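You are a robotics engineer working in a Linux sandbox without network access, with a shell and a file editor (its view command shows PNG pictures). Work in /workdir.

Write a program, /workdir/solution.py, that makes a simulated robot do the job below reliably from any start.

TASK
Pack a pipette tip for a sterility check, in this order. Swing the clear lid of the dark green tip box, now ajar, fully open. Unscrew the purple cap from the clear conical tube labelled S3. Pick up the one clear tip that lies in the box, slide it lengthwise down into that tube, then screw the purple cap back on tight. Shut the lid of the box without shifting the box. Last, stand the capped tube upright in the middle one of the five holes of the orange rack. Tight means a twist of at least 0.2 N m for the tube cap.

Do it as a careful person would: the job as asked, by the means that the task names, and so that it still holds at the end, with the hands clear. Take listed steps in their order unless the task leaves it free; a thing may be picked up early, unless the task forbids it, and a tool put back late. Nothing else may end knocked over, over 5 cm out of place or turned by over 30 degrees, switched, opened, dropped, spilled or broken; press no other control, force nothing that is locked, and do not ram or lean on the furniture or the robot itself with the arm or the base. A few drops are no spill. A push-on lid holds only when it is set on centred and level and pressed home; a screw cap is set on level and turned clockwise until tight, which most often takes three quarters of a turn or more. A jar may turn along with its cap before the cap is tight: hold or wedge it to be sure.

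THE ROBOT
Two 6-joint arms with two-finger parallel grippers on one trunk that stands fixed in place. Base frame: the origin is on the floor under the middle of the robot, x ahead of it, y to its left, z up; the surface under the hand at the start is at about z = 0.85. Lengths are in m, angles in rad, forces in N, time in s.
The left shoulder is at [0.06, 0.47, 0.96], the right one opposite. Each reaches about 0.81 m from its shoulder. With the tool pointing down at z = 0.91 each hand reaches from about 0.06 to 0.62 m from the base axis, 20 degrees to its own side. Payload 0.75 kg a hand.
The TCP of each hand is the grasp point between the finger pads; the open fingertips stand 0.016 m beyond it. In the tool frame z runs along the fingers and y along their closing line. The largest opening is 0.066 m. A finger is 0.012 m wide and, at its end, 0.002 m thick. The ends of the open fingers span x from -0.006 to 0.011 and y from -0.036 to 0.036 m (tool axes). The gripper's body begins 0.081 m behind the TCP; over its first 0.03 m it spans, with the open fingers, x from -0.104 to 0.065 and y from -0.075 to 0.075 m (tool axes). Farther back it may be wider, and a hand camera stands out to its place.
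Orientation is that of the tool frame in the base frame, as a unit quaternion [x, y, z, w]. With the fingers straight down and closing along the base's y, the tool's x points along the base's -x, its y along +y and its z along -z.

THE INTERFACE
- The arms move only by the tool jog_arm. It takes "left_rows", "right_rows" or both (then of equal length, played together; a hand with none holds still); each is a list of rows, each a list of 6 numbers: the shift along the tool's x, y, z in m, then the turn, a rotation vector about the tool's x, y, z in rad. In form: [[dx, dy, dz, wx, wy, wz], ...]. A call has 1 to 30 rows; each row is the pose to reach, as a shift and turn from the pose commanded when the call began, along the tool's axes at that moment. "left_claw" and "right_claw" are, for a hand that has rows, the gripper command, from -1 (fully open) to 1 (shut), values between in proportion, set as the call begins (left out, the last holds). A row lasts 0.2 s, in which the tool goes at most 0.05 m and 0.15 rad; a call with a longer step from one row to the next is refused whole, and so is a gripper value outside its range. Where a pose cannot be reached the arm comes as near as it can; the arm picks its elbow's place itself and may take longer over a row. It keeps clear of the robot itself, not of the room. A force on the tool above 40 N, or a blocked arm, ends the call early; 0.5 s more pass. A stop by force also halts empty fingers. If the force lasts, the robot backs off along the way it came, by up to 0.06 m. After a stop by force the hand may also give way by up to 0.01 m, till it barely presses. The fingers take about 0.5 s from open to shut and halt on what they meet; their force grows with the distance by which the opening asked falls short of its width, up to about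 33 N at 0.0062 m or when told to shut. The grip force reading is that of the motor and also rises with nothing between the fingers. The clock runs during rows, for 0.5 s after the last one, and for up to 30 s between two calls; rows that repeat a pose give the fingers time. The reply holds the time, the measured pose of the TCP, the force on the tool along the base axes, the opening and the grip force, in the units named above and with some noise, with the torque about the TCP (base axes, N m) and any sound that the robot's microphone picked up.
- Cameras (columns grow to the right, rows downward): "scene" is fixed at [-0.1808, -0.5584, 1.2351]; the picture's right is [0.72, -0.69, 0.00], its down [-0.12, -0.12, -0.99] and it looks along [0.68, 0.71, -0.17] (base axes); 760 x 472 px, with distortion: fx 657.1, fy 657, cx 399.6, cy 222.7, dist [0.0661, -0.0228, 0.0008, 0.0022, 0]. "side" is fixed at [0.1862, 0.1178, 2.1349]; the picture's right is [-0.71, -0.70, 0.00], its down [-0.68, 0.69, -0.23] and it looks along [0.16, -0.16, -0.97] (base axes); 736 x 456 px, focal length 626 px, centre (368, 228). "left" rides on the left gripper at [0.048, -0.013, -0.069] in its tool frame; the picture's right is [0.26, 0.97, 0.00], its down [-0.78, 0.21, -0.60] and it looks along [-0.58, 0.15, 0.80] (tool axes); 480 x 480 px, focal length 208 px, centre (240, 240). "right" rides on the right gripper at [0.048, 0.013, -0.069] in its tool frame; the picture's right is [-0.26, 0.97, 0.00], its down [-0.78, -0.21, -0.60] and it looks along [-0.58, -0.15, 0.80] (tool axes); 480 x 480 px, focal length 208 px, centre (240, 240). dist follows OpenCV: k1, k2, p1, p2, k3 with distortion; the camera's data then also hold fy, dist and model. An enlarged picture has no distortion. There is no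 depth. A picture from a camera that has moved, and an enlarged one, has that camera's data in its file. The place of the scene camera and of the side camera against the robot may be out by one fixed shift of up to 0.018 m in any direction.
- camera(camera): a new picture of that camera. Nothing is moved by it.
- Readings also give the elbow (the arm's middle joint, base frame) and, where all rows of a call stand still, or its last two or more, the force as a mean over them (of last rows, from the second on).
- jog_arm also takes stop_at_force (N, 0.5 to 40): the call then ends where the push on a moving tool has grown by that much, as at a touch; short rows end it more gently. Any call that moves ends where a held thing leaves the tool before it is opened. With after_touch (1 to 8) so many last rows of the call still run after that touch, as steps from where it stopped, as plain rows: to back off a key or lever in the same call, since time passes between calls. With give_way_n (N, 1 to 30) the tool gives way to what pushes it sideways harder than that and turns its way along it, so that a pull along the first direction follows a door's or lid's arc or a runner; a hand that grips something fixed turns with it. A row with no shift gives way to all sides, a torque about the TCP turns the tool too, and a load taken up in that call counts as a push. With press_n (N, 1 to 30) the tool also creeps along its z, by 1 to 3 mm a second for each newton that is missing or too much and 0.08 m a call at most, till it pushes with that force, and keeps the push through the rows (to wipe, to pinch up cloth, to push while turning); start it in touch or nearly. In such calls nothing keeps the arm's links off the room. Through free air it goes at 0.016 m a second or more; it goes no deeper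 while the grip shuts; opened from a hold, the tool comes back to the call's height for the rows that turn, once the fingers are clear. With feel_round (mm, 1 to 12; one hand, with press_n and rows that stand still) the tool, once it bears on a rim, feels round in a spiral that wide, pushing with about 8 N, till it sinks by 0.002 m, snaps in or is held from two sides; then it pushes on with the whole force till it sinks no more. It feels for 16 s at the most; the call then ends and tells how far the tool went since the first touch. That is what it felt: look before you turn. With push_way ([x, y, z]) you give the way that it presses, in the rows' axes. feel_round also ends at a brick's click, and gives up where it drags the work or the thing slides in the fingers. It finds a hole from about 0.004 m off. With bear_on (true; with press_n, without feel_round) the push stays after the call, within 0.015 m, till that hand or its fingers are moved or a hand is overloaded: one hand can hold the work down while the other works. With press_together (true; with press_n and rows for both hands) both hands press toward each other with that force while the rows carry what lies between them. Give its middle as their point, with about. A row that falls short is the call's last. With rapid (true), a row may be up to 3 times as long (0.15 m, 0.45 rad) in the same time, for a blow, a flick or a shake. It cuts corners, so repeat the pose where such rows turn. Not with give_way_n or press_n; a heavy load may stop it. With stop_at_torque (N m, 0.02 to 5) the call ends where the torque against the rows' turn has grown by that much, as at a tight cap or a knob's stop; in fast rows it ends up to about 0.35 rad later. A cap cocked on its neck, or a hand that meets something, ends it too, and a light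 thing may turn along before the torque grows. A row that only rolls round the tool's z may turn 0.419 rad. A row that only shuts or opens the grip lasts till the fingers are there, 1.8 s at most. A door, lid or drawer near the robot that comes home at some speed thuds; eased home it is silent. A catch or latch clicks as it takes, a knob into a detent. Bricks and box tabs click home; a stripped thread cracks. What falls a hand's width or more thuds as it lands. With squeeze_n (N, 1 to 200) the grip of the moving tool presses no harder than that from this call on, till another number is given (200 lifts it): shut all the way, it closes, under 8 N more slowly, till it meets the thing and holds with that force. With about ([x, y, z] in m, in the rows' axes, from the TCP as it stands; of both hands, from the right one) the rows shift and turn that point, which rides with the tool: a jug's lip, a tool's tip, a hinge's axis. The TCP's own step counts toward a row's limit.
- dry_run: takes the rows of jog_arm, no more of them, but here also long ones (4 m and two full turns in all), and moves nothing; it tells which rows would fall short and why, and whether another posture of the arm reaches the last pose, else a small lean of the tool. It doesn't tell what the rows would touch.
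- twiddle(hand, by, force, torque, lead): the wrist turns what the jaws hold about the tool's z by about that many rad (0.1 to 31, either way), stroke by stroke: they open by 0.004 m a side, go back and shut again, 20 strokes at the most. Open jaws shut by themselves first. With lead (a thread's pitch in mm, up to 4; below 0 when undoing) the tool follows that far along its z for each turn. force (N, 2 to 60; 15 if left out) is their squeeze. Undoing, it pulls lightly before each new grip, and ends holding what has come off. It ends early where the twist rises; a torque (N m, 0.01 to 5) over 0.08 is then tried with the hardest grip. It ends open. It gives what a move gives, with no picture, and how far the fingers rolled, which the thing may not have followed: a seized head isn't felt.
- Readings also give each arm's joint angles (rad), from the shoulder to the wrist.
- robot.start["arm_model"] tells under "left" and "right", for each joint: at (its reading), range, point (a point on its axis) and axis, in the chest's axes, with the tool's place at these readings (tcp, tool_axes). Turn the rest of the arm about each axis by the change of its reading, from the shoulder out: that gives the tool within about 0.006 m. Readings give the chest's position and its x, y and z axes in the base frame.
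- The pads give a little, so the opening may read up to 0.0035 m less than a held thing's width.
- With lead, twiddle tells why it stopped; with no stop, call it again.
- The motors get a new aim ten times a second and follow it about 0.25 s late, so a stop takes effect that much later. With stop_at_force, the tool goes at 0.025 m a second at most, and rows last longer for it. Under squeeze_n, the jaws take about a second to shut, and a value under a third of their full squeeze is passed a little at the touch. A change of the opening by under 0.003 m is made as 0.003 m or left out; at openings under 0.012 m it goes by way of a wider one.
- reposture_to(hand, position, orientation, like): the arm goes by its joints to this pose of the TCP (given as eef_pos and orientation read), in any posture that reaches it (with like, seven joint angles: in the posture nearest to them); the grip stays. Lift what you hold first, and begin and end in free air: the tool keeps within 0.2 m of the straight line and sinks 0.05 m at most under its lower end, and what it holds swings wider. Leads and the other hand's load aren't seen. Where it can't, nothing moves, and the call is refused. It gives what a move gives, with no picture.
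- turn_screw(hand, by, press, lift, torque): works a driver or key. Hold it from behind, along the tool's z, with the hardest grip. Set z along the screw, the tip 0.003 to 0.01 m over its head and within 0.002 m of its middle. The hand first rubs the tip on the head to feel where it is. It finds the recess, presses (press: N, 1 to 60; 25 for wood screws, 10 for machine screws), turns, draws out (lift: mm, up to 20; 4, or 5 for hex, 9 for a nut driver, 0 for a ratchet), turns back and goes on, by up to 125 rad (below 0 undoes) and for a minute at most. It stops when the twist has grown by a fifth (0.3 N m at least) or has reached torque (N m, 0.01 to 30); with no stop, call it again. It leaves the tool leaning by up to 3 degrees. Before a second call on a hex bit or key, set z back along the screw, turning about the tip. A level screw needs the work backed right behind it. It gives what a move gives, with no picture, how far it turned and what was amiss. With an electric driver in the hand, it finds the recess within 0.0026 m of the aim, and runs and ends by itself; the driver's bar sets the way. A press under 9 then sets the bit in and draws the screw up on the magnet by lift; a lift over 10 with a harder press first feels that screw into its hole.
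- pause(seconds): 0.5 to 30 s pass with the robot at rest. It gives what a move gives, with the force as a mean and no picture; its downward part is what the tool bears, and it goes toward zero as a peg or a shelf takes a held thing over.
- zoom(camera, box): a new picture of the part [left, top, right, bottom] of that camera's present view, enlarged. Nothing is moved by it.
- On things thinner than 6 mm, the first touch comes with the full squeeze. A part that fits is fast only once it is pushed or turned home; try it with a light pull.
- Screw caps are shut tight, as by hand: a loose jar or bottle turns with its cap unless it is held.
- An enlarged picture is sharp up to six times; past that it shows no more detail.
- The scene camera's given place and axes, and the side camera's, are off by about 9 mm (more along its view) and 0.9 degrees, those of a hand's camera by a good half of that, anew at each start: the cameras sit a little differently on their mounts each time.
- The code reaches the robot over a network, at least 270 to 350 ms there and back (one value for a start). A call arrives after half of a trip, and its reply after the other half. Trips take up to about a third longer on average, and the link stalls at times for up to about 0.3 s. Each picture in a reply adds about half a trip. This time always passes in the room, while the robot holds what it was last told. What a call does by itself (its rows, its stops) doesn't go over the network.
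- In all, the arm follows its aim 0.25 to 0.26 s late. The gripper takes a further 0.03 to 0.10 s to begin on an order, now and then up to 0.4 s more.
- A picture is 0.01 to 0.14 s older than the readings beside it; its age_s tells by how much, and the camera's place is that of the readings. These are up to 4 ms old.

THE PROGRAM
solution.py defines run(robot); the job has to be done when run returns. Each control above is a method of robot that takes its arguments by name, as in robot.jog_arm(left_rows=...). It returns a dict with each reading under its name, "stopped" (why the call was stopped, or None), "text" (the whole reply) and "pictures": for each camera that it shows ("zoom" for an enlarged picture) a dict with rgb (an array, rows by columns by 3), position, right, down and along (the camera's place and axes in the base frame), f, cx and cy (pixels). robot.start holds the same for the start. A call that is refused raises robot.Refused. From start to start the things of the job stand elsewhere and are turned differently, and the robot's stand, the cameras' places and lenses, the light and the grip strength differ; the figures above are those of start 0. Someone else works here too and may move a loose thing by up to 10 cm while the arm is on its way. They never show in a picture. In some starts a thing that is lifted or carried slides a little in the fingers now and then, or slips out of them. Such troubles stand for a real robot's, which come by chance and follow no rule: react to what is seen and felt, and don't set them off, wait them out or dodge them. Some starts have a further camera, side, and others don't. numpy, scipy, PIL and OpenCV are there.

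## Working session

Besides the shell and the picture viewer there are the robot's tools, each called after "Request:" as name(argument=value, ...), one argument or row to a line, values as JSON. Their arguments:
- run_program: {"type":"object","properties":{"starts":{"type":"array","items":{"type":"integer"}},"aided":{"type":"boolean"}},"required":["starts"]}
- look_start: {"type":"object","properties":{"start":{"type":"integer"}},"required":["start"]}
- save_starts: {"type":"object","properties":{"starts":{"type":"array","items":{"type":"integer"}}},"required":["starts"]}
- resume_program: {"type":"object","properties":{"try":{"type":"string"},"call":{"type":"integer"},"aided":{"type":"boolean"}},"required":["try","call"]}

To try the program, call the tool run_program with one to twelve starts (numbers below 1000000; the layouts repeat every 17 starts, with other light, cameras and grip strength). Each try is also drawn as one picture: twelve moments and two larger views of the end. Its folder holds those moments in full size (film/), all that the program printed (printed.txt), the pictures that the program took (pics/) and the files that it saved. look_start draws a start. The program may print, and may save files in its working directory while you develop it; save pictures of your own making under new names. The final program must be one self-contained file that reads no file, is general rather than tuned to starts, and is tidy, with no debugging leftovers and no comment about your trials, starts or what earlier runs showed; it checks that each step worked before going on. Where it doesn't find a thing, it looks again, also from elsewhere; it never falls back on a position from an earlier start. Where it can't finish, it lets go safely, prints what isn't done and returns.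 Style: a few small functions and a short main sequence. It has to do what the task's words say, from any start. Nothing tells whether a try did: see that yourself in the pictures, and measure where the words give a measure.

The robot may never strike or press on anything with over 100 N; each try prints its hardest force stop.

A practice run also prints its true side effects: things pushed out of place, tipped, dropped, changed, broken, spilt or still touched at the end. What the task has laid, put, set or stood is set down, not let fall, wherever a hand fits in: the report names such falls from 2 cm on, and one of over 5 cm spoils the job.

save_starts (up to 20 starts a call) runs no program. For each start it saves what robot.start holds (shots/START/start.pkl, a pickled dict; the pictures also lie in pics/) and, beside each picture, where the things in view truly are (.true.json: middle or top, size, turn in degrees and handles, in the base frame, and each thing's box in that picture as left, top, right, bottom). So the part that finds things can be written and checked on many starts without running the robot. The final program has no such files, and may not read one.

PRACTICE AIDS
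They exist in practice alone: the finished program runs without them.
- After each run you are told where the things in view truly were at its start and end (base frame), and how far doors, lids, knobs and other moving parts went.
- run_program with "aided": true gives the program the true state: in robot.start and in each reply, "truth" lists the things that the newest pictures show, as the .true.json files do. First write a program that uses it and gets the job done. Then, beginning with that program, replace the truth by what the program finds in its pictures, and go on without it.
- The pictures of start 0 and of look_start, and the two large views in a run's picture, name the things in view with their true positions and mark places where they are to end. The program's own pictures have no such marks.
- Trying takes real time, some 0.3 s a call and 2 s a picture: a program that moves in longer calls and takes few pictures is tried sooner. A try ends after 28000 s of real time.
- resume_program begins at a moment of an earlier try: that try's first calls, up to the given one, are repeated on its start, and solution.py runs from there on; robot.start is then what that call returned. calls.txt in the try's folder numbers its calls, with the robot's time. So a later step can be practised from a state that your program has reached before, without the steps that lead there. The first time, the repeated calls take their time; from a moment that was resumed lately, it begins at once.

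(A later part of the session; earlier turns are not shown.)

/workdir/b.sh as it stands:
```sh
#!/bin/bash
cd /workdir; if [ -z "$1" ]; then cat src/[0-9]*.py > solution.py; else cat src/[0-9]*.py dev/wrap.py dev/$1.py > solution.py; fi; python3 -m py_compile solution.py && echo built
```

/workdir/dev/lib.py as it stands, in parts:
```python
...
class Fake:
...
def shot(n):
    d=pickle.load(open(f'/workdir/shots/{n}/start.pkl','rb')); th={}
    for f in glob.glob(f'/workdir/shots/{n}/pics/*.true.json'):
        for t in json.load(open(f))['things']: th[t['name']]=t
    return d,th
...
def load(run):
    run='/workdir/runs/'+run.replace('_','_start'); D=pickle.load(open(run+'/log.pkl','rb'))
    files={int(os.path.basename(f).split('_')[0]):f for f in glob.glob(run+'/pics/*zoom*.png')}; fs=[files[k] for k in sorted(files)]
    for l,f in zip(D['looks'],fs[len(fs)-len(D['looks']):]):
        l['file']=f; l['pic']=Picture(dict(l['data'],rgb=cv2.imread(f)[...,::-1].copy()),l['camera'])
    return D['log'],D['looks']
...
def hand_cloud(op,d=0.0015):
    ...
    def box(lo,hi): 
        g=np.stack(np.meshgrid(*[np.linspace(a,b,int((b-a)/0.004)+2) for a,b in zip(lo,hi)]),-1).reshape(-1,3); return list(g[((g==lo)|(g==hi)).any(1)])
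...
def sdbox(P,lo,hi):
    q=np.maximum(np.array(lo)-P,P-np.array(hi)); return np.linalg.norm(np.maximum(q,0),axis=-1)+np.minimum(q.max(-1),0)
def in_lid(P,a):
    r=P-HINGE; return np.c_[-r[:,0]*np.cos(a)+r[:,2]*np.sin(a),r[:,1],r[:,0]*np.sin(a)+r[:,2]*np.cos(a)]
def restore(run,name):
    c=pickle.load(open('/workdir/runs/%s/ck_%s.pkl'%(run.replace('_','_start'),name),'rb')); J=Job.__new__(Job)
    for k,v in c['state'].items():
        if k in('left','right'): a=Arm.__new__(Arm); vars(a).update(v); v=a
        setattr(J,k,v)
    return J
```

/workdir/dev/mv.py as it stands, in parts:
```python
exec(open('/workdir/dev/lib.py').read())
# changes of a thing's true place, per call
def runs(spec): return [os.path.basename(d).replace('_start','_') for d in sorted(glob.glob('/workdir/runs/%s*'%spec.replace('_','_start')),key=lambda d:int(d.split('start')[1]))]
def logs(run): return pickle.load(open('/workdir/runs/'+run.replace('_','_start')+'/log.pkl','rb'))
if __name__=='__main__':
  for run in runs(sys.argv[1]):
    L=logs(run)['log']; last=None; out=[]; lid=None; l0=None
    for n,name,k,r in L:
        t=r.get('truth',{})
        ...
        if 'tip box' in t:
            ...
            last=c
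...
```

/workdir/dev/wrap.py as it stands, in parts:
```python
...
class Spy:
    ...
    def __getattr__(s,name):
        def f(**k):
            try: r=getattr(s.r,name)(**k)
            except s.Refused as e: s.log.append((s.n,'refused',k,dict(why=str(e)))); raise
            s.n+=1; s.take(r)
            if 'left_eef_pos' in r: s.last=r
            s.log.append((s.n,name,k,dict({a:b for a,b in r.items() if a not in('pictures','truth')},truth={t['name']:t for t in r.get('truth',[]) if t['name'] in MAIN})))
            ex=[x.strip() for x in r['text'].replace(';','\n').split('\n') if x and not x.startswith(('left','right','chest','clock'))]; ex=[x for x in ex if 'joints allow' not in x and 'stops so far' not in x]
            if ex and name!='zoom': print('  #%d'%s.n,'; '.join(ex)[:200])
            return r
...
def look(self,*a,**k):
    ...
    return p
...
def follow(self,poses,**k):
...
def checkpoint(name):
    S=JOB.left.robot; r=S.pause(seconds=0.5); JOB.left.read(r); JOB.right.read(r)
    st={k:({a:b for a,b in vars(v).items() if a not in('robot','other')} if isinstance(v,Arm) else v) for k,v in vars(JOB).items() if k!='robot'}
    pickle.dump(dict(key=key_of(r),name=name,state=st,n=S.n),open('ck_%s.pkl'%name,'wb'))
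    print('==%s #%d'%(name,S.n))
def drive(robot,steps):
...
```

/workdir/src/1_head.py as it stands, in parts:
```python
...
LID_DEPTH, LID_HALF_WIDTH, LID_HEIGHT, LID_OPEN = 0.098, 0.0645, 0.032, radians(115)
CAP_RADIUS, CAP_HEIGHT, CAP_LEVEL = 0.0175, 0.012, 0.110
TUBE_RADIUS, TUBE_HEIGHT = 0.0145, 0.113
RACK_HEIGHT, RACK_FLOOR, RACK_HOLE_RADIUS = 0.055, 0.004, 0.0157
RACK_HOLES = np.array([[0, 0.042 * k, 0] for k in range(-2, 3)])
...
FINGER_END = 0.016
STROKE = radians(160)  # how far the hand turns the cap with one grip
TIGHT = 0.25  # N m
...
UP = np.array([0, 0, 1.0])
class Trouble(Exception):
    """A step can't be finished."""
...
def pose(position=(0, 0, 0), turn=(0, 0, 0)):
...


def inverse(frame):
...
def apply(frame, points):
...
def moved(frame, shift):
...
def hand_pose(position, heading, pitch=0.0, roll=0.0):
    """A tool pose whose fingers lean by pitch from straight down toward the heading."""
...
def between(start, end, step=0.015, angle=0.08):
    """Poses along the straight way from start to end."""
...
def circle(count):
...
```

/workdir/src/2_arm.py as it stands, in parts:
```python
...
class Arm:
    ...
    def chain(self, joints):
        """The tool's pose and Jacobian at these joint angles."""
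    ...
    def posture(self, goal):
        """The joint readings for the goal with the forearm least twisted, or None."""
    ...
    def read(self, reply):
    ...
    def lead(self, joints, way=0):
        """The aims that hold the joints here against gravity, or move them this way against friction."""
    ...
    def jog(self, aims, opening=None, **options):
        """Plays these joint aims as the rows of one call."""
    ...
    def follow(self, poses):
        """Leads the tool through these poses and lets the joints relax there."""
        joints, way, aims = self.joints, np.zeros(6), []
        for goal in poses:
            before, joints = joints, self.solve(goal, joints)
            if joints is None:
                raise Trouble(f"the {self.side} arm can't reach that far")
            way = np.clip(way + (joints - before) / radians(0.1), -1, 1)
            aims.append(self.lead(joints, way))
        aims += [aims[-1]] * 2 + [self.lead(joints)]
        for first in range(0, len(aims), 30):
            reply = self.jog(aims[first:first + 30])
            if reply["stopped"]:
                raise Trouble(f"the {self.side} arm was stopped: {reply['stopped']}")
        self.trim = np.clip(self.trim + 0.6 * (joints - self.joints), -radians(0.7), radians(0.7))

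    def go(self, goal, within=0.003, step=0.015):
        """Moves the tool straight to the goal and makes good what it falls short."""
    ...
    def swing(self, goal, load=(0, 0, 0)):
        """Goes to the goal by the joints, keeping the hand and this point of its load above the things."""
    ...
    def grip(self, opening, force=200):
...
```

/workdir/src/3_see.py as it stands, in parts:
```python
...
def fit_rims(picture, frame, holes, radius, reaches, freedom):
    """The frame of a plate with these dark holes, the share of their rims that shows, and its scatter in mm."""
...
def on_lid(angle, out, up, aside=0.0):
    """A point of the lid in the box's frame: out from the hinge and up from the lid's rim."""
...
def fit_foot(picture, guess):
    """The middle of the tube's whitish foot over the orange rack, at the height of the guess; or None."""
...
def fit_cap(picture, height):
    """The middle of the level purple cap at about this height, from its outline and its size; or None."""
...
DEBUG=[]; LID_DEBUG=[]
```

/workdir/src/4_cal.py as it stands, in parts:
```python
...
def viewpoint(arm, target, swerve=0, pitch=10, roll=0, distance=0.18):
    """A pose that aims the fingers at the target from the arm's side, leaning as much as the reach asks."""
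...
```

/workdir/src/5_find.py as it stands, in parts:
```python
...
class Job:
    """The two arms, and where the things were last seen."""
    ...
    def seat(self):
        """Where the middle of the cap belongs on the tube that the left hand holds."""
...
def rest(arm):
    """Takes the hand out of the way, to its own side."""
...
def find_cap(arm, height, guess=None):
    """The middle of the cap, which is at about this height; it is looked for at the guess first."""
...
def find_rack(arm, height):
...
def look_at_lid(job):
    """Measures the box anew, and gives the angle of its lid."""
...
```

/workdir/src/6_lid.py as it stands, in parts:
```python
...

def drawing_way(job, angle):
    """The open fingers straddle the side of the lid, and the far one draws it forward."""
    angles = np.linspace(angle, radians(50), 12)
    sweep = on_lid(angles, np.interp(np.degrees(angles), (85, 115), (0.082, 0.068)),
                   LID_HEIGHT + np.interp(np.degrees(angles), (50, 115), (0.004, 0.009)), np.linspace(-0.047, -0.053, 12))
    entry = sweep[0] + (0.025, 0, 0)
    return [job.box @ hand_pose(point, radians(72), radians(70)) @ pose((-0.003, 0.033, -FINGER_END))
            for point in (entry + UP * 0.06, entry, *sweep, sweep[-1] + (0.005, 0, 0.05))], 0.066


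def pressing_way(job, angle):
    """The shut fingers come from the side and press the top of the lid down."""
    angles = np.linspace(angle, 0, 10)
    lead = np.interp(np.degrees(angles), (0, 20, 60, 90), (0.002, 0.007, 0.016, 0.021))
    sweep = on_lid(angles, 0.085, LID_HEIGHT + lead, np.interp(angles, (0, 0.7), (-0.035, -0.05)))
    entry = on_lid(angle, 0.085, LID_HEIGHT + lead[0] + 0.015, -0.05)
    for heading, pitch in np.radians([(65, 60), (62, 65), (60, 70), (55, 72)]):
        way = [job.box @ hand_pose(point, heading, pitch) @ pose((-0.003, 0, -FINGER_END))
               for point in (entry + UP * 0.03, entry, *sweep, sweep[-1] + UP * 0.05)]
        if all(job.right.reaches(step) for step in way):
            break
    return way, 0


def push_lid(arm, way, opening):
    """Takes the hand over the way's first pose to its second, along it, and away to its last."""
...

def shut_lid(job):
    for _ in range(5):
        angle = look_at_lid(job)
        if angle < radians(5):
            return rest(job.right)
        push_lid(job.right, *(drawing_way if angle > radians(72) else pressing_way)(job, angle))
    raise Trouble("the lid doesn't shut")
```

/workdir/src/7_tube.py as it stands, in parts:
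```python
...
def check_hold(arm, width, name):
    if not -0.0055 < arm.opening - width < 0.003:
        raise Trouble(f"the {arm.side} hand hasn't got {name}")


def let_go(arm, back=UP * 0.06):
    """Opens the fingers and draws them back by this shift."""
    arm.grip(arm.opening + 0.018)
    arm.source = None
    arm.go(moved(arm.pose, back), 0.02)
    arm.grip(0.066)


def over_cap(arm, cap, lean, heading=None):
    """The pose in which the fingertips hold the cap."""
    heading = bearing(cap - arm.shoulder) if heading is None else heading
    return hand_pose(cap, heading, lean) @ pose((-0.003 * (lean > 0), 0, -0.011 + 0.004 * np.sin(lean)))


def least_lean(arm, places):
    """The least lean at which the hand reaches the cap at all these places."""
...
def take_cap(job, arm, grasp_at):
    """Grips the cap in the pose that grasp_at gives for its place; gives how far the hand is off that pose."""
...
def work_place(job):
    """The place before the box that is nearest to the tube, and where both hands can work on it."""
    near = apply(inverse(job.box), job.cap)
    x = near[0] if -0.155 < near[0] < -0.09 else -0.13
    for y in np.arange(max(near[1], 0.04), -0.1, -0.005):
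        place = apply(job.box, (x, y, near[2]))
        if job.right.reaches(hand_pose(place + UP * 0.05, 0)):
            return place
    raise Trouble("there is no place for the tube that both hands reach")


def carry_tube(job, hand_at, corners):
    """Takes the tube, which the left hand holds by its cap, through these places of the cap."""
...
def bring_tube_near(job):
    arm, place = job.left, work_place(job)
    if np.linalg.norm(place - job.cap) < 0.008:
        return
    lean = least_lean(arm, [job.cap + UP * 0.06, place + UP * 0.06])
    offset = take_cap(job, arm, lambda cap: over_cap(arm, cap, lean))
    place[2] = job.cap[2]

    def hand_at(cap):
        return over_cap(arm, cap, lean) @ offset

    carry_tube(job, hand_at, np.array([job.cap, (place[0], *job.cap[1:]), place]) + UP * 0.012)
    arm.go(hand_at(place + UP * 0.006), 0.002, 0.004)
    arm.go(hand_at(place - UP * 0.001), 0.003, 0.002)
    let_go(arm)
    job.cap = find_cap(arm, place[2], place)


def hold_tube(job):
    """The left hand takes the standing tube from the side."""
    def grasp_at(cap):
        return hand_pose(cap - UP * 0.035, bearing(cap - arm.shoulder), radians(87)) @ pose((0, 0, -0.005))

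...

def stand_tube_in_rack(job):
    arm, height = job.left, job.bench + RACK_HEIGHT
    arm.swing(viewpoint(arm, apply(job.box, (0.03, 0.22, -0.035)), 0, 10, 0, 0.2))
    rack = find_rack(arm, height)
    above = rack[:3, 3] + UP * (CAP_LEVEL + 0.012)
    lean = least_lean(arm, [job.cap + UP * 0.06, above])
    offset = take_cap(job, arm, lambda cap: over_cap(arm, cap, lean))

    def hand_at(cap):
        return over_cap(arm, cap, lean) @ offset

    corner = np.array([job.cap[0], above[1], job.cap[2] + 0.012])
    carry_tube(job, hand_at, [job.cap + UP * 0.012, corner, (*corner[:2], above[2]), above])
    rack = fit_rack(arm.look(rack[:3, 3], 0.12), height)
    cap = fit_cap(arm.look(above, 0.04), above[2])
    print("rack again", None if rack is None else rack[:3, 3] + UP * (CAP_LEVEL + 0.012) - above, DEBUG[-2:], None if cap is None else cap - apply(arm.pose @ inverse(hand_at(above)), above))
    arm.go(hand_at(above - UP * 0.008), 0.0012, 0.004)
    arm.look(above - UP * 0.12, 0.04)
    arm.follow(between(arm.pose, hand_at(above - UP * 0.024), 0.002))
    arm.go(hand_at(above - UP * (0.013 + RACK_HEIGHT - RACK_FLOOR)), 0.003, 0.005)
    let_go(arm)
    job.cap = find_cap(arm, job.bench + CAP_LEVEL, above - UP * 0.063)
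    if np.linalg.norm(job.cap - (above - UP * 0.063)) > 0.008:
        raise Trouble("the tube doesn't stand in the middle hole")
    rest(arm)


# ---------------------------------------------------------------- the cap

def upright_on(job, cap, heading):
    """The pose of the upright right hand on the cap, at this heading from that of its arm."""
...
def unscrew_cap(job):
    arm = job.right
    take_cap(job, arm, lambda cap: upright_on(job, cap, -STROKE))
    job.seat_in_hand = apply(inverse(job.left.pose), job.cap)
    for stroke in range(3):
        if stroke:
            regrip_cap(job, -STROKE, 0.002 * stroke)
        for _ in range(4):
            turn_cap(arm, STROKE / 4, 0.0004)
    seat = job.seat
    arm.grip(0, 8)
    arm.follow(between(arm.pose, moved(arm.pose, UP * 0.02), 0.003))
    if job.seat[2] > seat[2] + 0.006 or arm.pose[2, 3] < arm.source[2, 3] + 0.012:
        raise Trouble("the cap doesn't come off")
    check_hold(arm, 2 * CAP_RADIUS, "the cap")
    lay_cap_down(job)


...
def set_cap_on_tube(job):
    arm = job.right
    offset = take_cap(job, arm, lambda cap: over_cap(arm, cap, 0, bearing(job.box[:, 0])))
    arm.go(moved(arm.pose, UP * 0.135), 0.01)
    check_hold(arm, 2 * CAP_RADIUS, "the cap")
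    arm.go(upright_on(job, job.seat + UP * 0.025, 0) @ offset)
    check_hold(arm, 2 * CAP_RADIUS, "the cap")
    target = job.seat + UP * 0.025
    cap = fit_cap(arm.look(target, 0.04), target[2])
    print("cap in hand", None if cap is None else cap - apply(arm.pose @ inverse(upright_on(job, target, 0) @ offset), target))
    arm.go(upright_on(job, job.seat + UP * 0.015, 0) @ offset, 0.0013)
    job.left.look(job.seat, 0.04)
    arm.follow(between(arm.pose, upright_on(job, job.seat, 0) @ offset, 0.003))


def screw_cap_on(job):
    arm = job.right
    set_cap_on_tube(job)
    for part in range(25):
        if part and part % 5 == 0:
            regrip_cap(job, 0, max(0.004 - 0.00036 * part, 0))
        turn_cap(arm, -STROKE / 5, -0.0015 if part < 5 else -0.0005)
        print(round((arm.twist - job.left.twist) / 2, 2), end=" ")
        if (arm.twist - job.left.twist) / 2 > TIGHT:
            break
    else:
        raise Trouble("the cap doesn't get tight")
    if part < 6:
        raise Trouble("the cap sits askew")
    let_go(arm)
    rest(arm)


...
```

View /workdir/v/a.png

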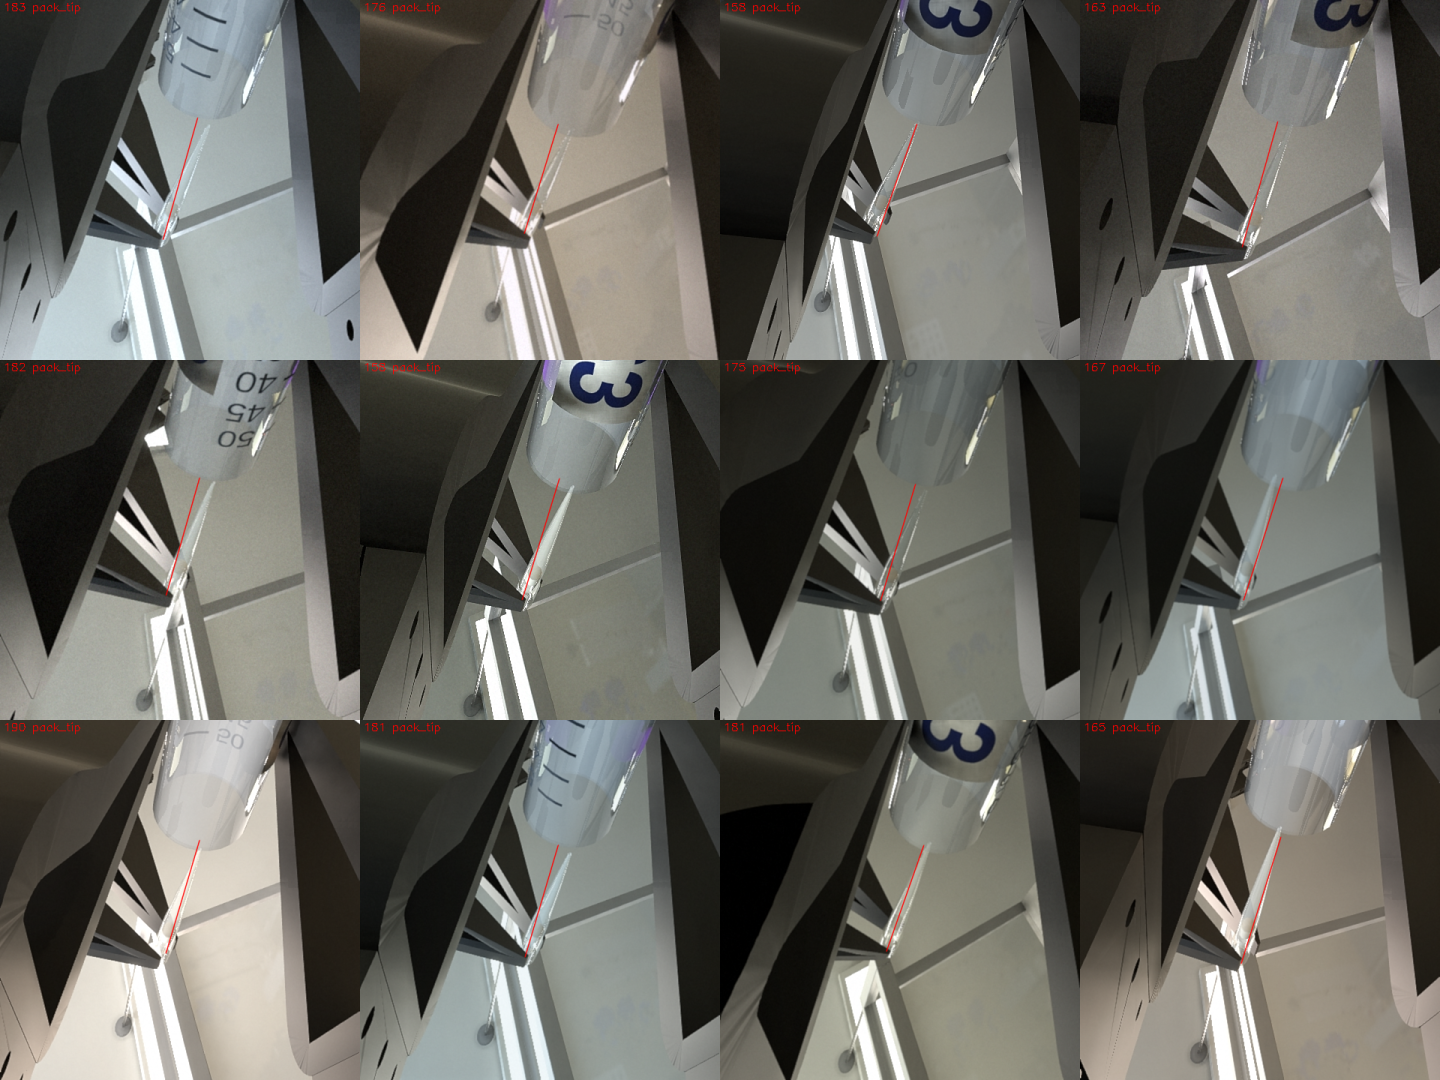

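```bash
cd /workdir; cat > dev/t13.py <<'E'
__name__='x'; exec(open('/workdir/dev/mv.py').read())
for run in runs(sys.argv[1]):
    L,looks=load(run)
    l0=[l for l in looks if 'unscrew_cap' in l['tag']][0]; c0=fit_cap(l0['pic'],l0['job']['cap'][2]); e0=c0-l0['truth']['tube cap']['centre']
    l1=[l for l in looks if 'hold_tube' in l['tag'] and 'bring_tube_near' not in l['tag']][-1]; e1=fit_cap(l1['pic'],l1['job']['cap'][2])-l1['truth']['tube cap']['centre']
    l2=[l for l in looks if l['tag'][-1]=='set_cap_on_tube'][-1]; t=l2['truth']; seat=apply(l2['tool'],l2['job']['seat_in_hand'])
    DEBUG.clear(); c2=fit_cap(l2['pic'],seat[2]+0.015)
    true=np.array(t['tube cap']['centre'])-t['sample tube']['centre']
    f=lambda v:None if v is None else (v*1000).round().astype(int)
    print(run,'R err',f(e0),'L err',f(e1),'seat_in_hand',f(l2['job']['seat_in_hand']),'seat err',f(seat-t['sample tube']['centre']-UP*0.054),'true off',f(true)[:2],'L fit err',None if c2 is None else f(c2-t['tube cap']['centre']),np.round(DEBUG,2))
E
python3 dev/t13.py 014; python3 dev/tr.py 014_9 199 212 cap,tube | grep -v -e zoom -e miss | sed -e 's/jog_ar r t=[0-9]* //; s/ Tz=.*q6=[-0-9.]*//; s/ y[-0-9.]* / /g'
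```

```text
014_0 R err [-1  0 -1] L err [ 0 -3  1] seat_in_hand [-33   1  -2] seat err [ 0  0 -2] true off [0 0] L fit err [ 0 -1  1] [0.34]
014_1 R err [-11   8  -4] L err [-8  7  0] seat_in_hand [-32  -3   1] seat err [-11   6  -3] true off [-2 -3] L fit err None [1.28 2.04]
014_3 R err [-7  1 -3] L err [-7 -3  1] seat_in_hand [-32   2   0] seat err [-7  0 -1] true off [ 0 -1] L fit err [-3 -5  8] [0.48]
014_5 R err [ 1 -3 -2] L err [ 3 -6  2] seat_in_hand [-34  -1   0] seat err [ 2 -5 -2] true off [ 2 -3] L fit err [ 2 -4  1] [0.41]
014_6 R err [10  2  0] L err [11 -1  1] seat_in_hand [-34  -1   0] seat err [9 1 0] true off [0 0] L fit err [11  0  4] [0.79]
014_7 R err [ 0 -6 -2] L err [ 1 -6  2] seat_in_hand [-30  -2   2] seat err [ 0 -8 -2] true off [ 1 -3] L fit err [ 2 -5  3] [0.41]
014_8 R err [13 -4 -1] L err [16 -5  3] seat_in_hand [-32   1   1] seat err [14 -4 -2] true off [ 1 -1] L fit err [14 -4  3] [0.56]
014_9 R err [-8  8 -4] L err [-8  6  0] seat_in_hand [-31   0   1] seat err [-7  5 -4] true off [ 0 -5] L fit err [-7  6  4] [0.76]
014_11 R err [ 8 -2 -1] L err [ 8 -5  5] seat_in_hand [-29   2  -1] seat err [ 7 -2  0] true off [-1  0] L fit err [ 6 -3  3] [0.41]
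014_13 R err [-8 -2 -2] L err [-7 -5  3] seat_in_hand [-32  -1   0] seat err [-9 -1 -2] true off [-1  0] L fit err [-7 -3  3] [0.42]
014_14 R err [-22  13  -1] L err [-19  10   1] seat_in_hand [-35  -2  -1] seat err [-21  13   0] true off [0 0] L fit err None [1.19]
014_15 R err [-14   6  -4] L err [-13   3   1] seat_in_hand [-31   1  -1] seat err [-14   7  -4] true off [0 1] L fit err None [1.18 1.27]
199 rows=4 p=[ 0.327  -0.0508  0.9682] op=0.0459 F=[4 7 2] cap[0.324, -0.048, 0.965] t1 tube[0.324, -0.046, 0.907] t1
200 rows=4 p=[ 0.3277 -0.0519  0.9701] op=0.0459 F=[-1 -4 -5] cap[0.324, -0.048, 0.965] t1 tube[0.324, -0.046, 0.907] t1
201 rows=6 p=[ 0.3256 -0.0503  0.9703] op=0.0330 F=[ 0  0 -1] cap[0.325, -0.047, 0.965] t2 tube[0.324, -0.046, 0.907] t2
202 rows=8 p=[ 0.3234 -0.0486  0.9698] op=0.0330 F=[-2 -1  0] cap[0.325, -0.048, 0.964] t2 tube[0.324, -0.046, 0.907] t2
203 rows=8 p=[ 0.3211 -0.0475  0.9697] op=0.0330 F=[ -9 -12  -4] cap[0.323, -0.049, 0.964] t2 tube[0.323, -0.047, 0.907] t2
204 rows=8 p=[ 0.3207 -0.0459  0.97  ] op=0.0330 F=[-2 -2  0] cap[0.321, -0.05, 0.964] t2 tube[0.321, -0.048, 0.908] t2
205 rows=8 p=[ 0.3209 -0.0454  0.9697] op=0.0330 F=[3 7 0] cap[0.32, -0.051, 0.964] t2 tube[0.32, -0.049, 0.908] t2
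206 rows=8 p=[ 0.3222 -0.0461  0.9696] op=0.0330 F=[ -6 -12  -3] cap[0.318, -0.051, 0.964] t2 tube[0.319, -0.05, 0.908] t2
207 rows=6 p=[ 0.3228 -0.0472  0.9701] op=0.0459 F=[3 5 0] cap[0.324, -0.048, 0.964] t1 tube[0.324, -0.047, 0.908] t1
208 rows=30 p=[ 0.3289 -0.0521  0.9687] op=0.0459 F=[ 9 16  3] cap[0.324, -0.048, 0.963] t2 tube[0.324, -0.047, 0.907] t2
209 rows=8 p=[ 0.3287 -0.0538  0.9713] op=0.0459 F=[2 3 1] cap[0.324, -0.048, 0.963] t2 tube[0.324, -0.047, 0.907] t2
210 rows=4 p=[ 0.3265 -0.0511  0.9695] op=0.0459 F=[2 5 0] cap[0.324, -0.048, 0.963] t2 tube[0.324, -0.046, 0.907] t2
211 rows=6 p=[ 0.3251 -0.0502  0.9697] op=0.0330 F=[-3 -3 -1] cap[0.325, -0.048, 0.963] t2 tube[0.324, -0.046, 0.907] t2
212 rows=8 p=[ 0.323  -0.049   0.9698] op=0.0330 F=[-4 -6  0] cap[0.324, -0.048, 0.963] t2 tube[0.324, -0.047, 0.907] t2
```

```bash
cd /workdir; cat > dev/t14.py <<'E'
__name__='x'; exec(open('/workdir/dev/mv.py').read())
for run in runs(sys.argv[1]):
    D=logs(run); l2=[l for l in D['looks'] if l['tag'][-1]=='set_cap_on_tube'][-1]
    J=restore(run,'pack_tip'); out=[]
    for n,name,k,r in D['log']:
        if l2['n']<n<=l2['n']+6 and name=='jog_arm':
            J.left.read(r); J.right.read(r); t=r['truth']
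            out.append('%s t%d z%.1f'%(((np.array(t['tube cap']['centre'])-t['sample tube']['centre']-UP*0.054)*1000).round().astype(int),t['tube cap']['tilt'],(apply(J.right.pose,(0,0,0.011))-J.seat)[2]*1000))
    print(run,' | '.join(out[:5]))
E
python3 dev/t14.py 014 | sed 's/\[ */[/g; s/  */ /g'
```

```text
014_0 [0 0 4] t1 z5.5 | [0 0 3] t1 z5.2 | [0 0 3] t1 z4.9 | [0 0 3] t1 z4.5 | [0 0 2] t1 z4.3
014_1 [0 -1 8] t1 z9.7 | [0 -1 5] t1 z7.0 | [0 -1 3] t1 z5.8 | [0 0 3] t1 z5.4 | [0 0 3] t1 z4.9
014_3 [0 0 4] t0 z4.1 | [0 0 3] t0 z3.6 | [0 0 3] t1 z2.9 | [0 0 2] t1 z2.5 | [0 0 2] t1 z2.2
014_5 [2 -2 8] t1 z9.5 | [0 0 5] t1 z7.0 | [0 -1 4] t1 z5.2 | [0 -1 3] t1 z4.8 | [0 -1 3] t1 z4.4
014_6 [0 0 4] t0 z3.0 | [-1 0 3] t0 z2.4 | [-1 0 3] t1 z2.2 | [-1 -1 3] t1 z2.1 | [-1 -1 2] t1 z1.8
014_7 [0 -2 4] t1 z5.7 | [0 -2 3] t1 z5.4 | [0 -1 3] t1 z5.0 | [0 -1 3] t1 z4.4 | [0 -1 2] t1 z4.1
014_8 [0 0 4] t0 z4.2 | [0 0 3] t0 z3.8 | [0 0 3] t0 z3.2 | [0 0 2] t1 z2.9 | [0 0 2] t1 z2.7
014_9 [2 -4 8] t1 z9.1 | [0 -3 8] t1 z9.2 | [-1 -2 8] t1 z8.8 | [-2 -1 8] t1 z8.6 | [0 -2 5] t1 z5.8
014_11 [0 0 4] t0 z4.9 | [-1 0 3] t0 z4.5 | [0 0 3] t0 z4.1 | [0 0 2] t0 z3.7 | [0 0 2] t1 z3.4
014_13 [0 0 4] t0 z4.9 | [-1 -1 3] t1 z4.4 | [-1 0 3] t1 z4.0 | [0 0 3] t1 z3.7 | [0 0 2] t1 z3.3
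014_14 [0 0 4] t0 z4.2 | [0 0 3] t0 z3.9 | [0 -1 3] t0 z3.3 | [0 0 2] t0 z3.0 | [0 0 2] t0 z2.9
014_15 [0 0 3] t0 z6.2 | [0 0 3] t0 z5.9 | [0 0 3] t0 z5.3 | [0 0 2] t1 z4.9 | [0 -1 2] t1 z4.8
```

```bash
cd /workdir; python3 - <<'E'
def sub(p,a,b):
    s=open(p).read(); assert s.count(a)==1,(p,a,s.count(a)); open(p,'w').write(s.replace(a,b))
def cut(p,a,b,new):
    s=open(p).read(); i=s.index(a); j=s.index(b,i); open(p,'w').write(s[:i]+new+s[j:])
A='src/2_arm.py'
sub(A,'''        joints, way, aims = self.joints, np.zeros(6), []
''','''        if np.linalg.norm((self.chain(self.aim)[0] - self.chain(self.joints)[0])[:3, 3]) > 0.025:
            self.jog(np.linspace(self.aim, self.lead(self.joints), 10))
        joints, way, aims = self.joints, np.zeros(6), []
''')
sub('src/1_head.py','TUBE_RADIUS, TUBE_HEIGHT = 0.0145, 0.113','TUBE_RADIUS = 0.014')
L='src/6_lid.py'
cut(L,'def drawing_way','def pressing_way','''def drawing_way(job, angle):
    """The open fingers straddle the side of the lid, and the far one draws it forward."""
    angles = np.linspace(angle, radians(57), 12)
    sweep = on_lid(angles, 0.085, LID_HEIGHT + np.interp(np.degrees(angles), (50, 115), (0.004, 0.009)), -0.05)
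    entry = sweep[0] + (0.022, 0, 0)
    return [job.box @ hand_pose(point, radians(72), radians(70)) @ pose((-0.003, 0.033, -FINGER_END))
            for point in (entry + UP * 0.05, entry, *sweep, sweep[-1] + (0.005, 0, 0.05))], 0.066


''')
cut(L,'def shut_lid','    raise Trouble("the lid doesn\'t shut")','''def raise_lid_from_behind(job, angle):
    """The left fingertips hold the box down meanwhile, as the stiff hinge would drag it along."""
    arm, touch = job.left, job.box @ hand_pose((-0.03, 0.025, 0.007), radians(-80), radians(50)) @ pose((0, 0, -FINGER_END))
    arm.grip(0.004)
    arm.swing(moved(touch, UP * 0.05))
    arm.go(moved(touch, UP * 0.008), 0.002, 0.008)
    arm.follow(between(arm.pose, moved(touch, -UP * 0.01), 0.003))
    push_lid(job.right, *drawing_way(job, angle))
    let_go(arm, UP * 0.04 - touch[:3, 2] * 0.03, 0)
    rest(arm)


def shut_lid(job):
    for _ in range(5):
        angle = look_at_lid(job)
        if angle < radians(5):
            return rest(job.right)
        if angle > radians(72):
            raise_lid_from_behind(job, angle)
        else:
            push_lid(job.right, *pressing_way(job, angle))
''')
T='src/7_tube.py'
cut(T,'def let_go','def over_cap','''def let_go(arm, back=UP * 0.06, gap=0.018):
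    """Opens the fingers by the gap and draws them back by this shift."""
    arm.grip(arm.opening + gap)
    arm.source = None
    arm.go(moved(arm.pose, back), 0.02)
    arm.grip(0.066)


''')
sub(T,"-0.155 < near[0] < -0.09","-0.155 < near[0] < -0.117")
cut(T,'def stand_tube_in_rack','# ---------------------------------------------------------------- the cap','''def find_hole(arm, hole, foot):
    """Brings the tube's foot, given in the hand's frame, into the hole: by sight, and anew if it bears on the rim."""
    upright = arm.pose
    for tries in range(12):
        arm.go(moved(upright, hole + UP * 0.004 - apply(upright, foot)), 0.0012, 0.004)
        seen = fit_foot(arm.look(hole, 0.04), apply(arm.pose, foot))
        if seen is None:
            raise Trouble("the tube's foot isn't over the rack")
        foot = apply(inverse(arm.pose), seen)
        print("foot", ((seen - hole) * 1000).round(1), end=" ")
        if np.linalg.norm((seen - hole)[:2]) < 0.0012 + 0.0003 * tries:
            arm.follow(between(arm.pose, moved(arm.pose, hole - UP * 0.008 - seen), 0.002))
            print("depth", ((apply(arm.pose, foot) - hole) * 1000).round(1))
            if apply(arm.pose, foot)[2] < hole[2] - 0.004:
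                return moved(upright, hole - apply(upright, foot))
    raise Trouble("the tube doesn't go into the hole")


def stand_tube_in_rack(job):
    arm, height = job.left, job.bench + RACK_HEIGHT
    arm.swing(viewpoint(arm, apply(job.box, (0.03, 0.22, -0.035)), 0, 10, 0, 0.2))
    rack = find_rack(arm, height)
    above = rack[:3, 3] + UP * (CAP_LEVEL + 0.012)
    lean = least_lean(arm, [job.cap + UP * 0.06, above])
    offset = take_cap(job, arm, lambda cap: over_cap(arm, cap, lean))
    foot = apply(inverse(over_cap(arm, job.cap, lean) @ offset), (*job.cap[:2], job.bench))
    corner = np.array([job.cap[0], above[1], job.cap[2] + 0.012])
    carry_tube(job, lambda cap: over_cap(arm, cap, lean) @ offset, [job.cap + UP * 0.012, corner, (*corner[:2], above[2]), above])
    _, share, scatter = fit_rims(arm.look(rack[:3, 3], 0.12), rack, RACK_HOLES, RACK_HOLE_RADIUS, (0.002, 0.0012), UP)
    print("rack again %.2f %.2f" % (share, scatter))
    entered = find_hole(arm, rack[:3, 3], foot)
    arm.source = moved(entered, UP * (RACK_FLOOR - RACK_HEIGHT - 0.001))
    arm.go(arm.source, 0.003, 0.005)
    let_go(arm)
    job.cap = find_cap(arm, job.bench + CAP_LEVEL, above - UP * 0.063)
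    if np.linalg.norm(job.cap - (above - UP * 0.063)) > 0.008:
        raise Trouble("the tube doesn't stand in the middle hole")
    rest(arm)


''')
sub(T,'''    seat = job.seat
    arm.grip(0, 8)
''','''    let_go(arm)
    job.cap = job.seat + UP * THREAD
    take_cap(job, arm, lambda cap: upright_on(job, cap, 0))
    print("loose", ((job.cap - job.seat) * 1000).round(1))
    job.seat_in_hand = apply(inverse(job.left.pose), job.cap - UP * THREAD)
    seat = job.seat
    arm.grip(0, 8)
''')
sub('src/1_head.py',"STROKE =","THREAD = 0.004  # how much higher the cap sits when it is loose\nSTROKE =")
cut(T,'''    target = job.seat + UP * 0.025''','def screw_cap_on','''    target = job.seat + UP * 0.025
    cap = fit_cap(arm.look(target, 0.04), target[2])
    for k, aside in enumerate([np.zeros(3), *circle(6) * 0.0025, *circle(8) * 0.0045]):
        arm.go(upright_on(job, job.seat + aside + UP * 0.013, 0) @ offset, 0.0013)
        job.left.look(job.seat, 0.04)
        goal = upright_on(job, job.seat + aside + UP * THREAD, 0) @ offset
        arm.follow(between(arm.pose, moved(goal, -UP * 0.004), 0.003))
        print("sunk", round((arm.pose[2, 3] - goal[2, 3]) * 1000, 1), end=" ")
        if arm.pose[2, 3] < goal[2, 3] + 0.0025:
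            return
    raise Trouble("the cap doesn't go onto the tube")


''')
sub(T,"max(0.004 - 0.00036 * part, 0)","THREAD * max(1 - part / 11, 0)")
sub(T,'''        print(round((arm.twist - job.left.twist) / 2, 2), end=" ")
''','')
sub(T,'''    if part < 6:
''','''    print("tight", part, round((arm.twist - job.left.twist) / 2, 2))
    if part < 6:
''')
sub('dev/wrap.py',"    print('==%s #%d'%(name,S.n))","    print('=%d'%S.n,end=' ')")
sub('dev/wrap.py',"if ex and name!='zoom':","if ex and name!='zoom' and ex!=['heard: click']:")
E
sed -i 's/-0.0055 < arm.opening - width < 0.003/-0.005 < arm.opening - width < 0.003/' src/7_tube.py
./b.sh x5; cat > dev/t15.py <<'E'
exec(open('/workdir/dev/lib.py').read())
d,th=shot(14); job=Job(Fake(d)); A=job.left; C=hand_cloud(0.004)
for bx in((0.42,-0.2),(0.42,-0.15),(0.47,-0.15),(0.52,-0.05)):
    job.box=pose((*bx,0.94)); t=hand_pose((-0.03,0.025,0.007),radians(-80),radians(50))@pose((0,0,-FINGER_END)); P=apply(t,C); g=job.box@t
    print(np.degrees(A.posture(moved(g,UP*0.05))).round(),np.degrees(A.posture(g)).round(),[round(np.linalg.norm(apply(moved(g,UP*h),(0,0,-0.2))-A.shoulder),3) for h in(0,0.05)],'low',P[:,2].min())
print('tube',min(np.hypot(np.maximum(np.hypot(P[:,0]+0.11,P[:,1]-y)-0.0175,0),np.maximum(P[:,2]-0.026,0)).min() for y in np.arange(-0.05,0.25,0.01)))
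for a in(65,57,50): print(a,sdbox(in_lid(P,radians(a)),(0,-0.0645,0),(0.098,0.0645,0.032)).min())
job.box=np.eye(4); way,op=drawing_way(job,LID_OPEN); print('hands',min(cKDTree(apply(g,hand_cloud(op,0.004))).query(P)[0].min() for g in way))
E
python3 dev/t15.py
```

```text
built
[ 58.  51.  33.  22.  51. -29.] [ 58.  50.  43.  26.  41. -34.] [np.float64(0.582), np.float64(0.595)] low 0.00010560001192919805
[ 55.  37.  58.  29.  41. -39.] [ 55.  39.  64.  35.  34. -46.] [np.float64(0.542), np.float64(0.555)] low 0.00010560001192919805
[ 51.  46.  42.  29.  50. -40.] [ 51.  47.  50.  34.  42. -46.] [np.float64(0.571), np.float64(0.584)] low 0.00010560001192919805
[ 40.  36.  61.  41.  49. -58.] [ 40.  38.  67.  46.  43. -66.] [np.float64(0.536), np.float64(0.55)] low 0.00010560001192919805
tube 0.013942723414918055
65 0.01635774265263153
57 0.0033300345439735935
50 -0.0041946088557857225
hands 0.07468099571287011
```

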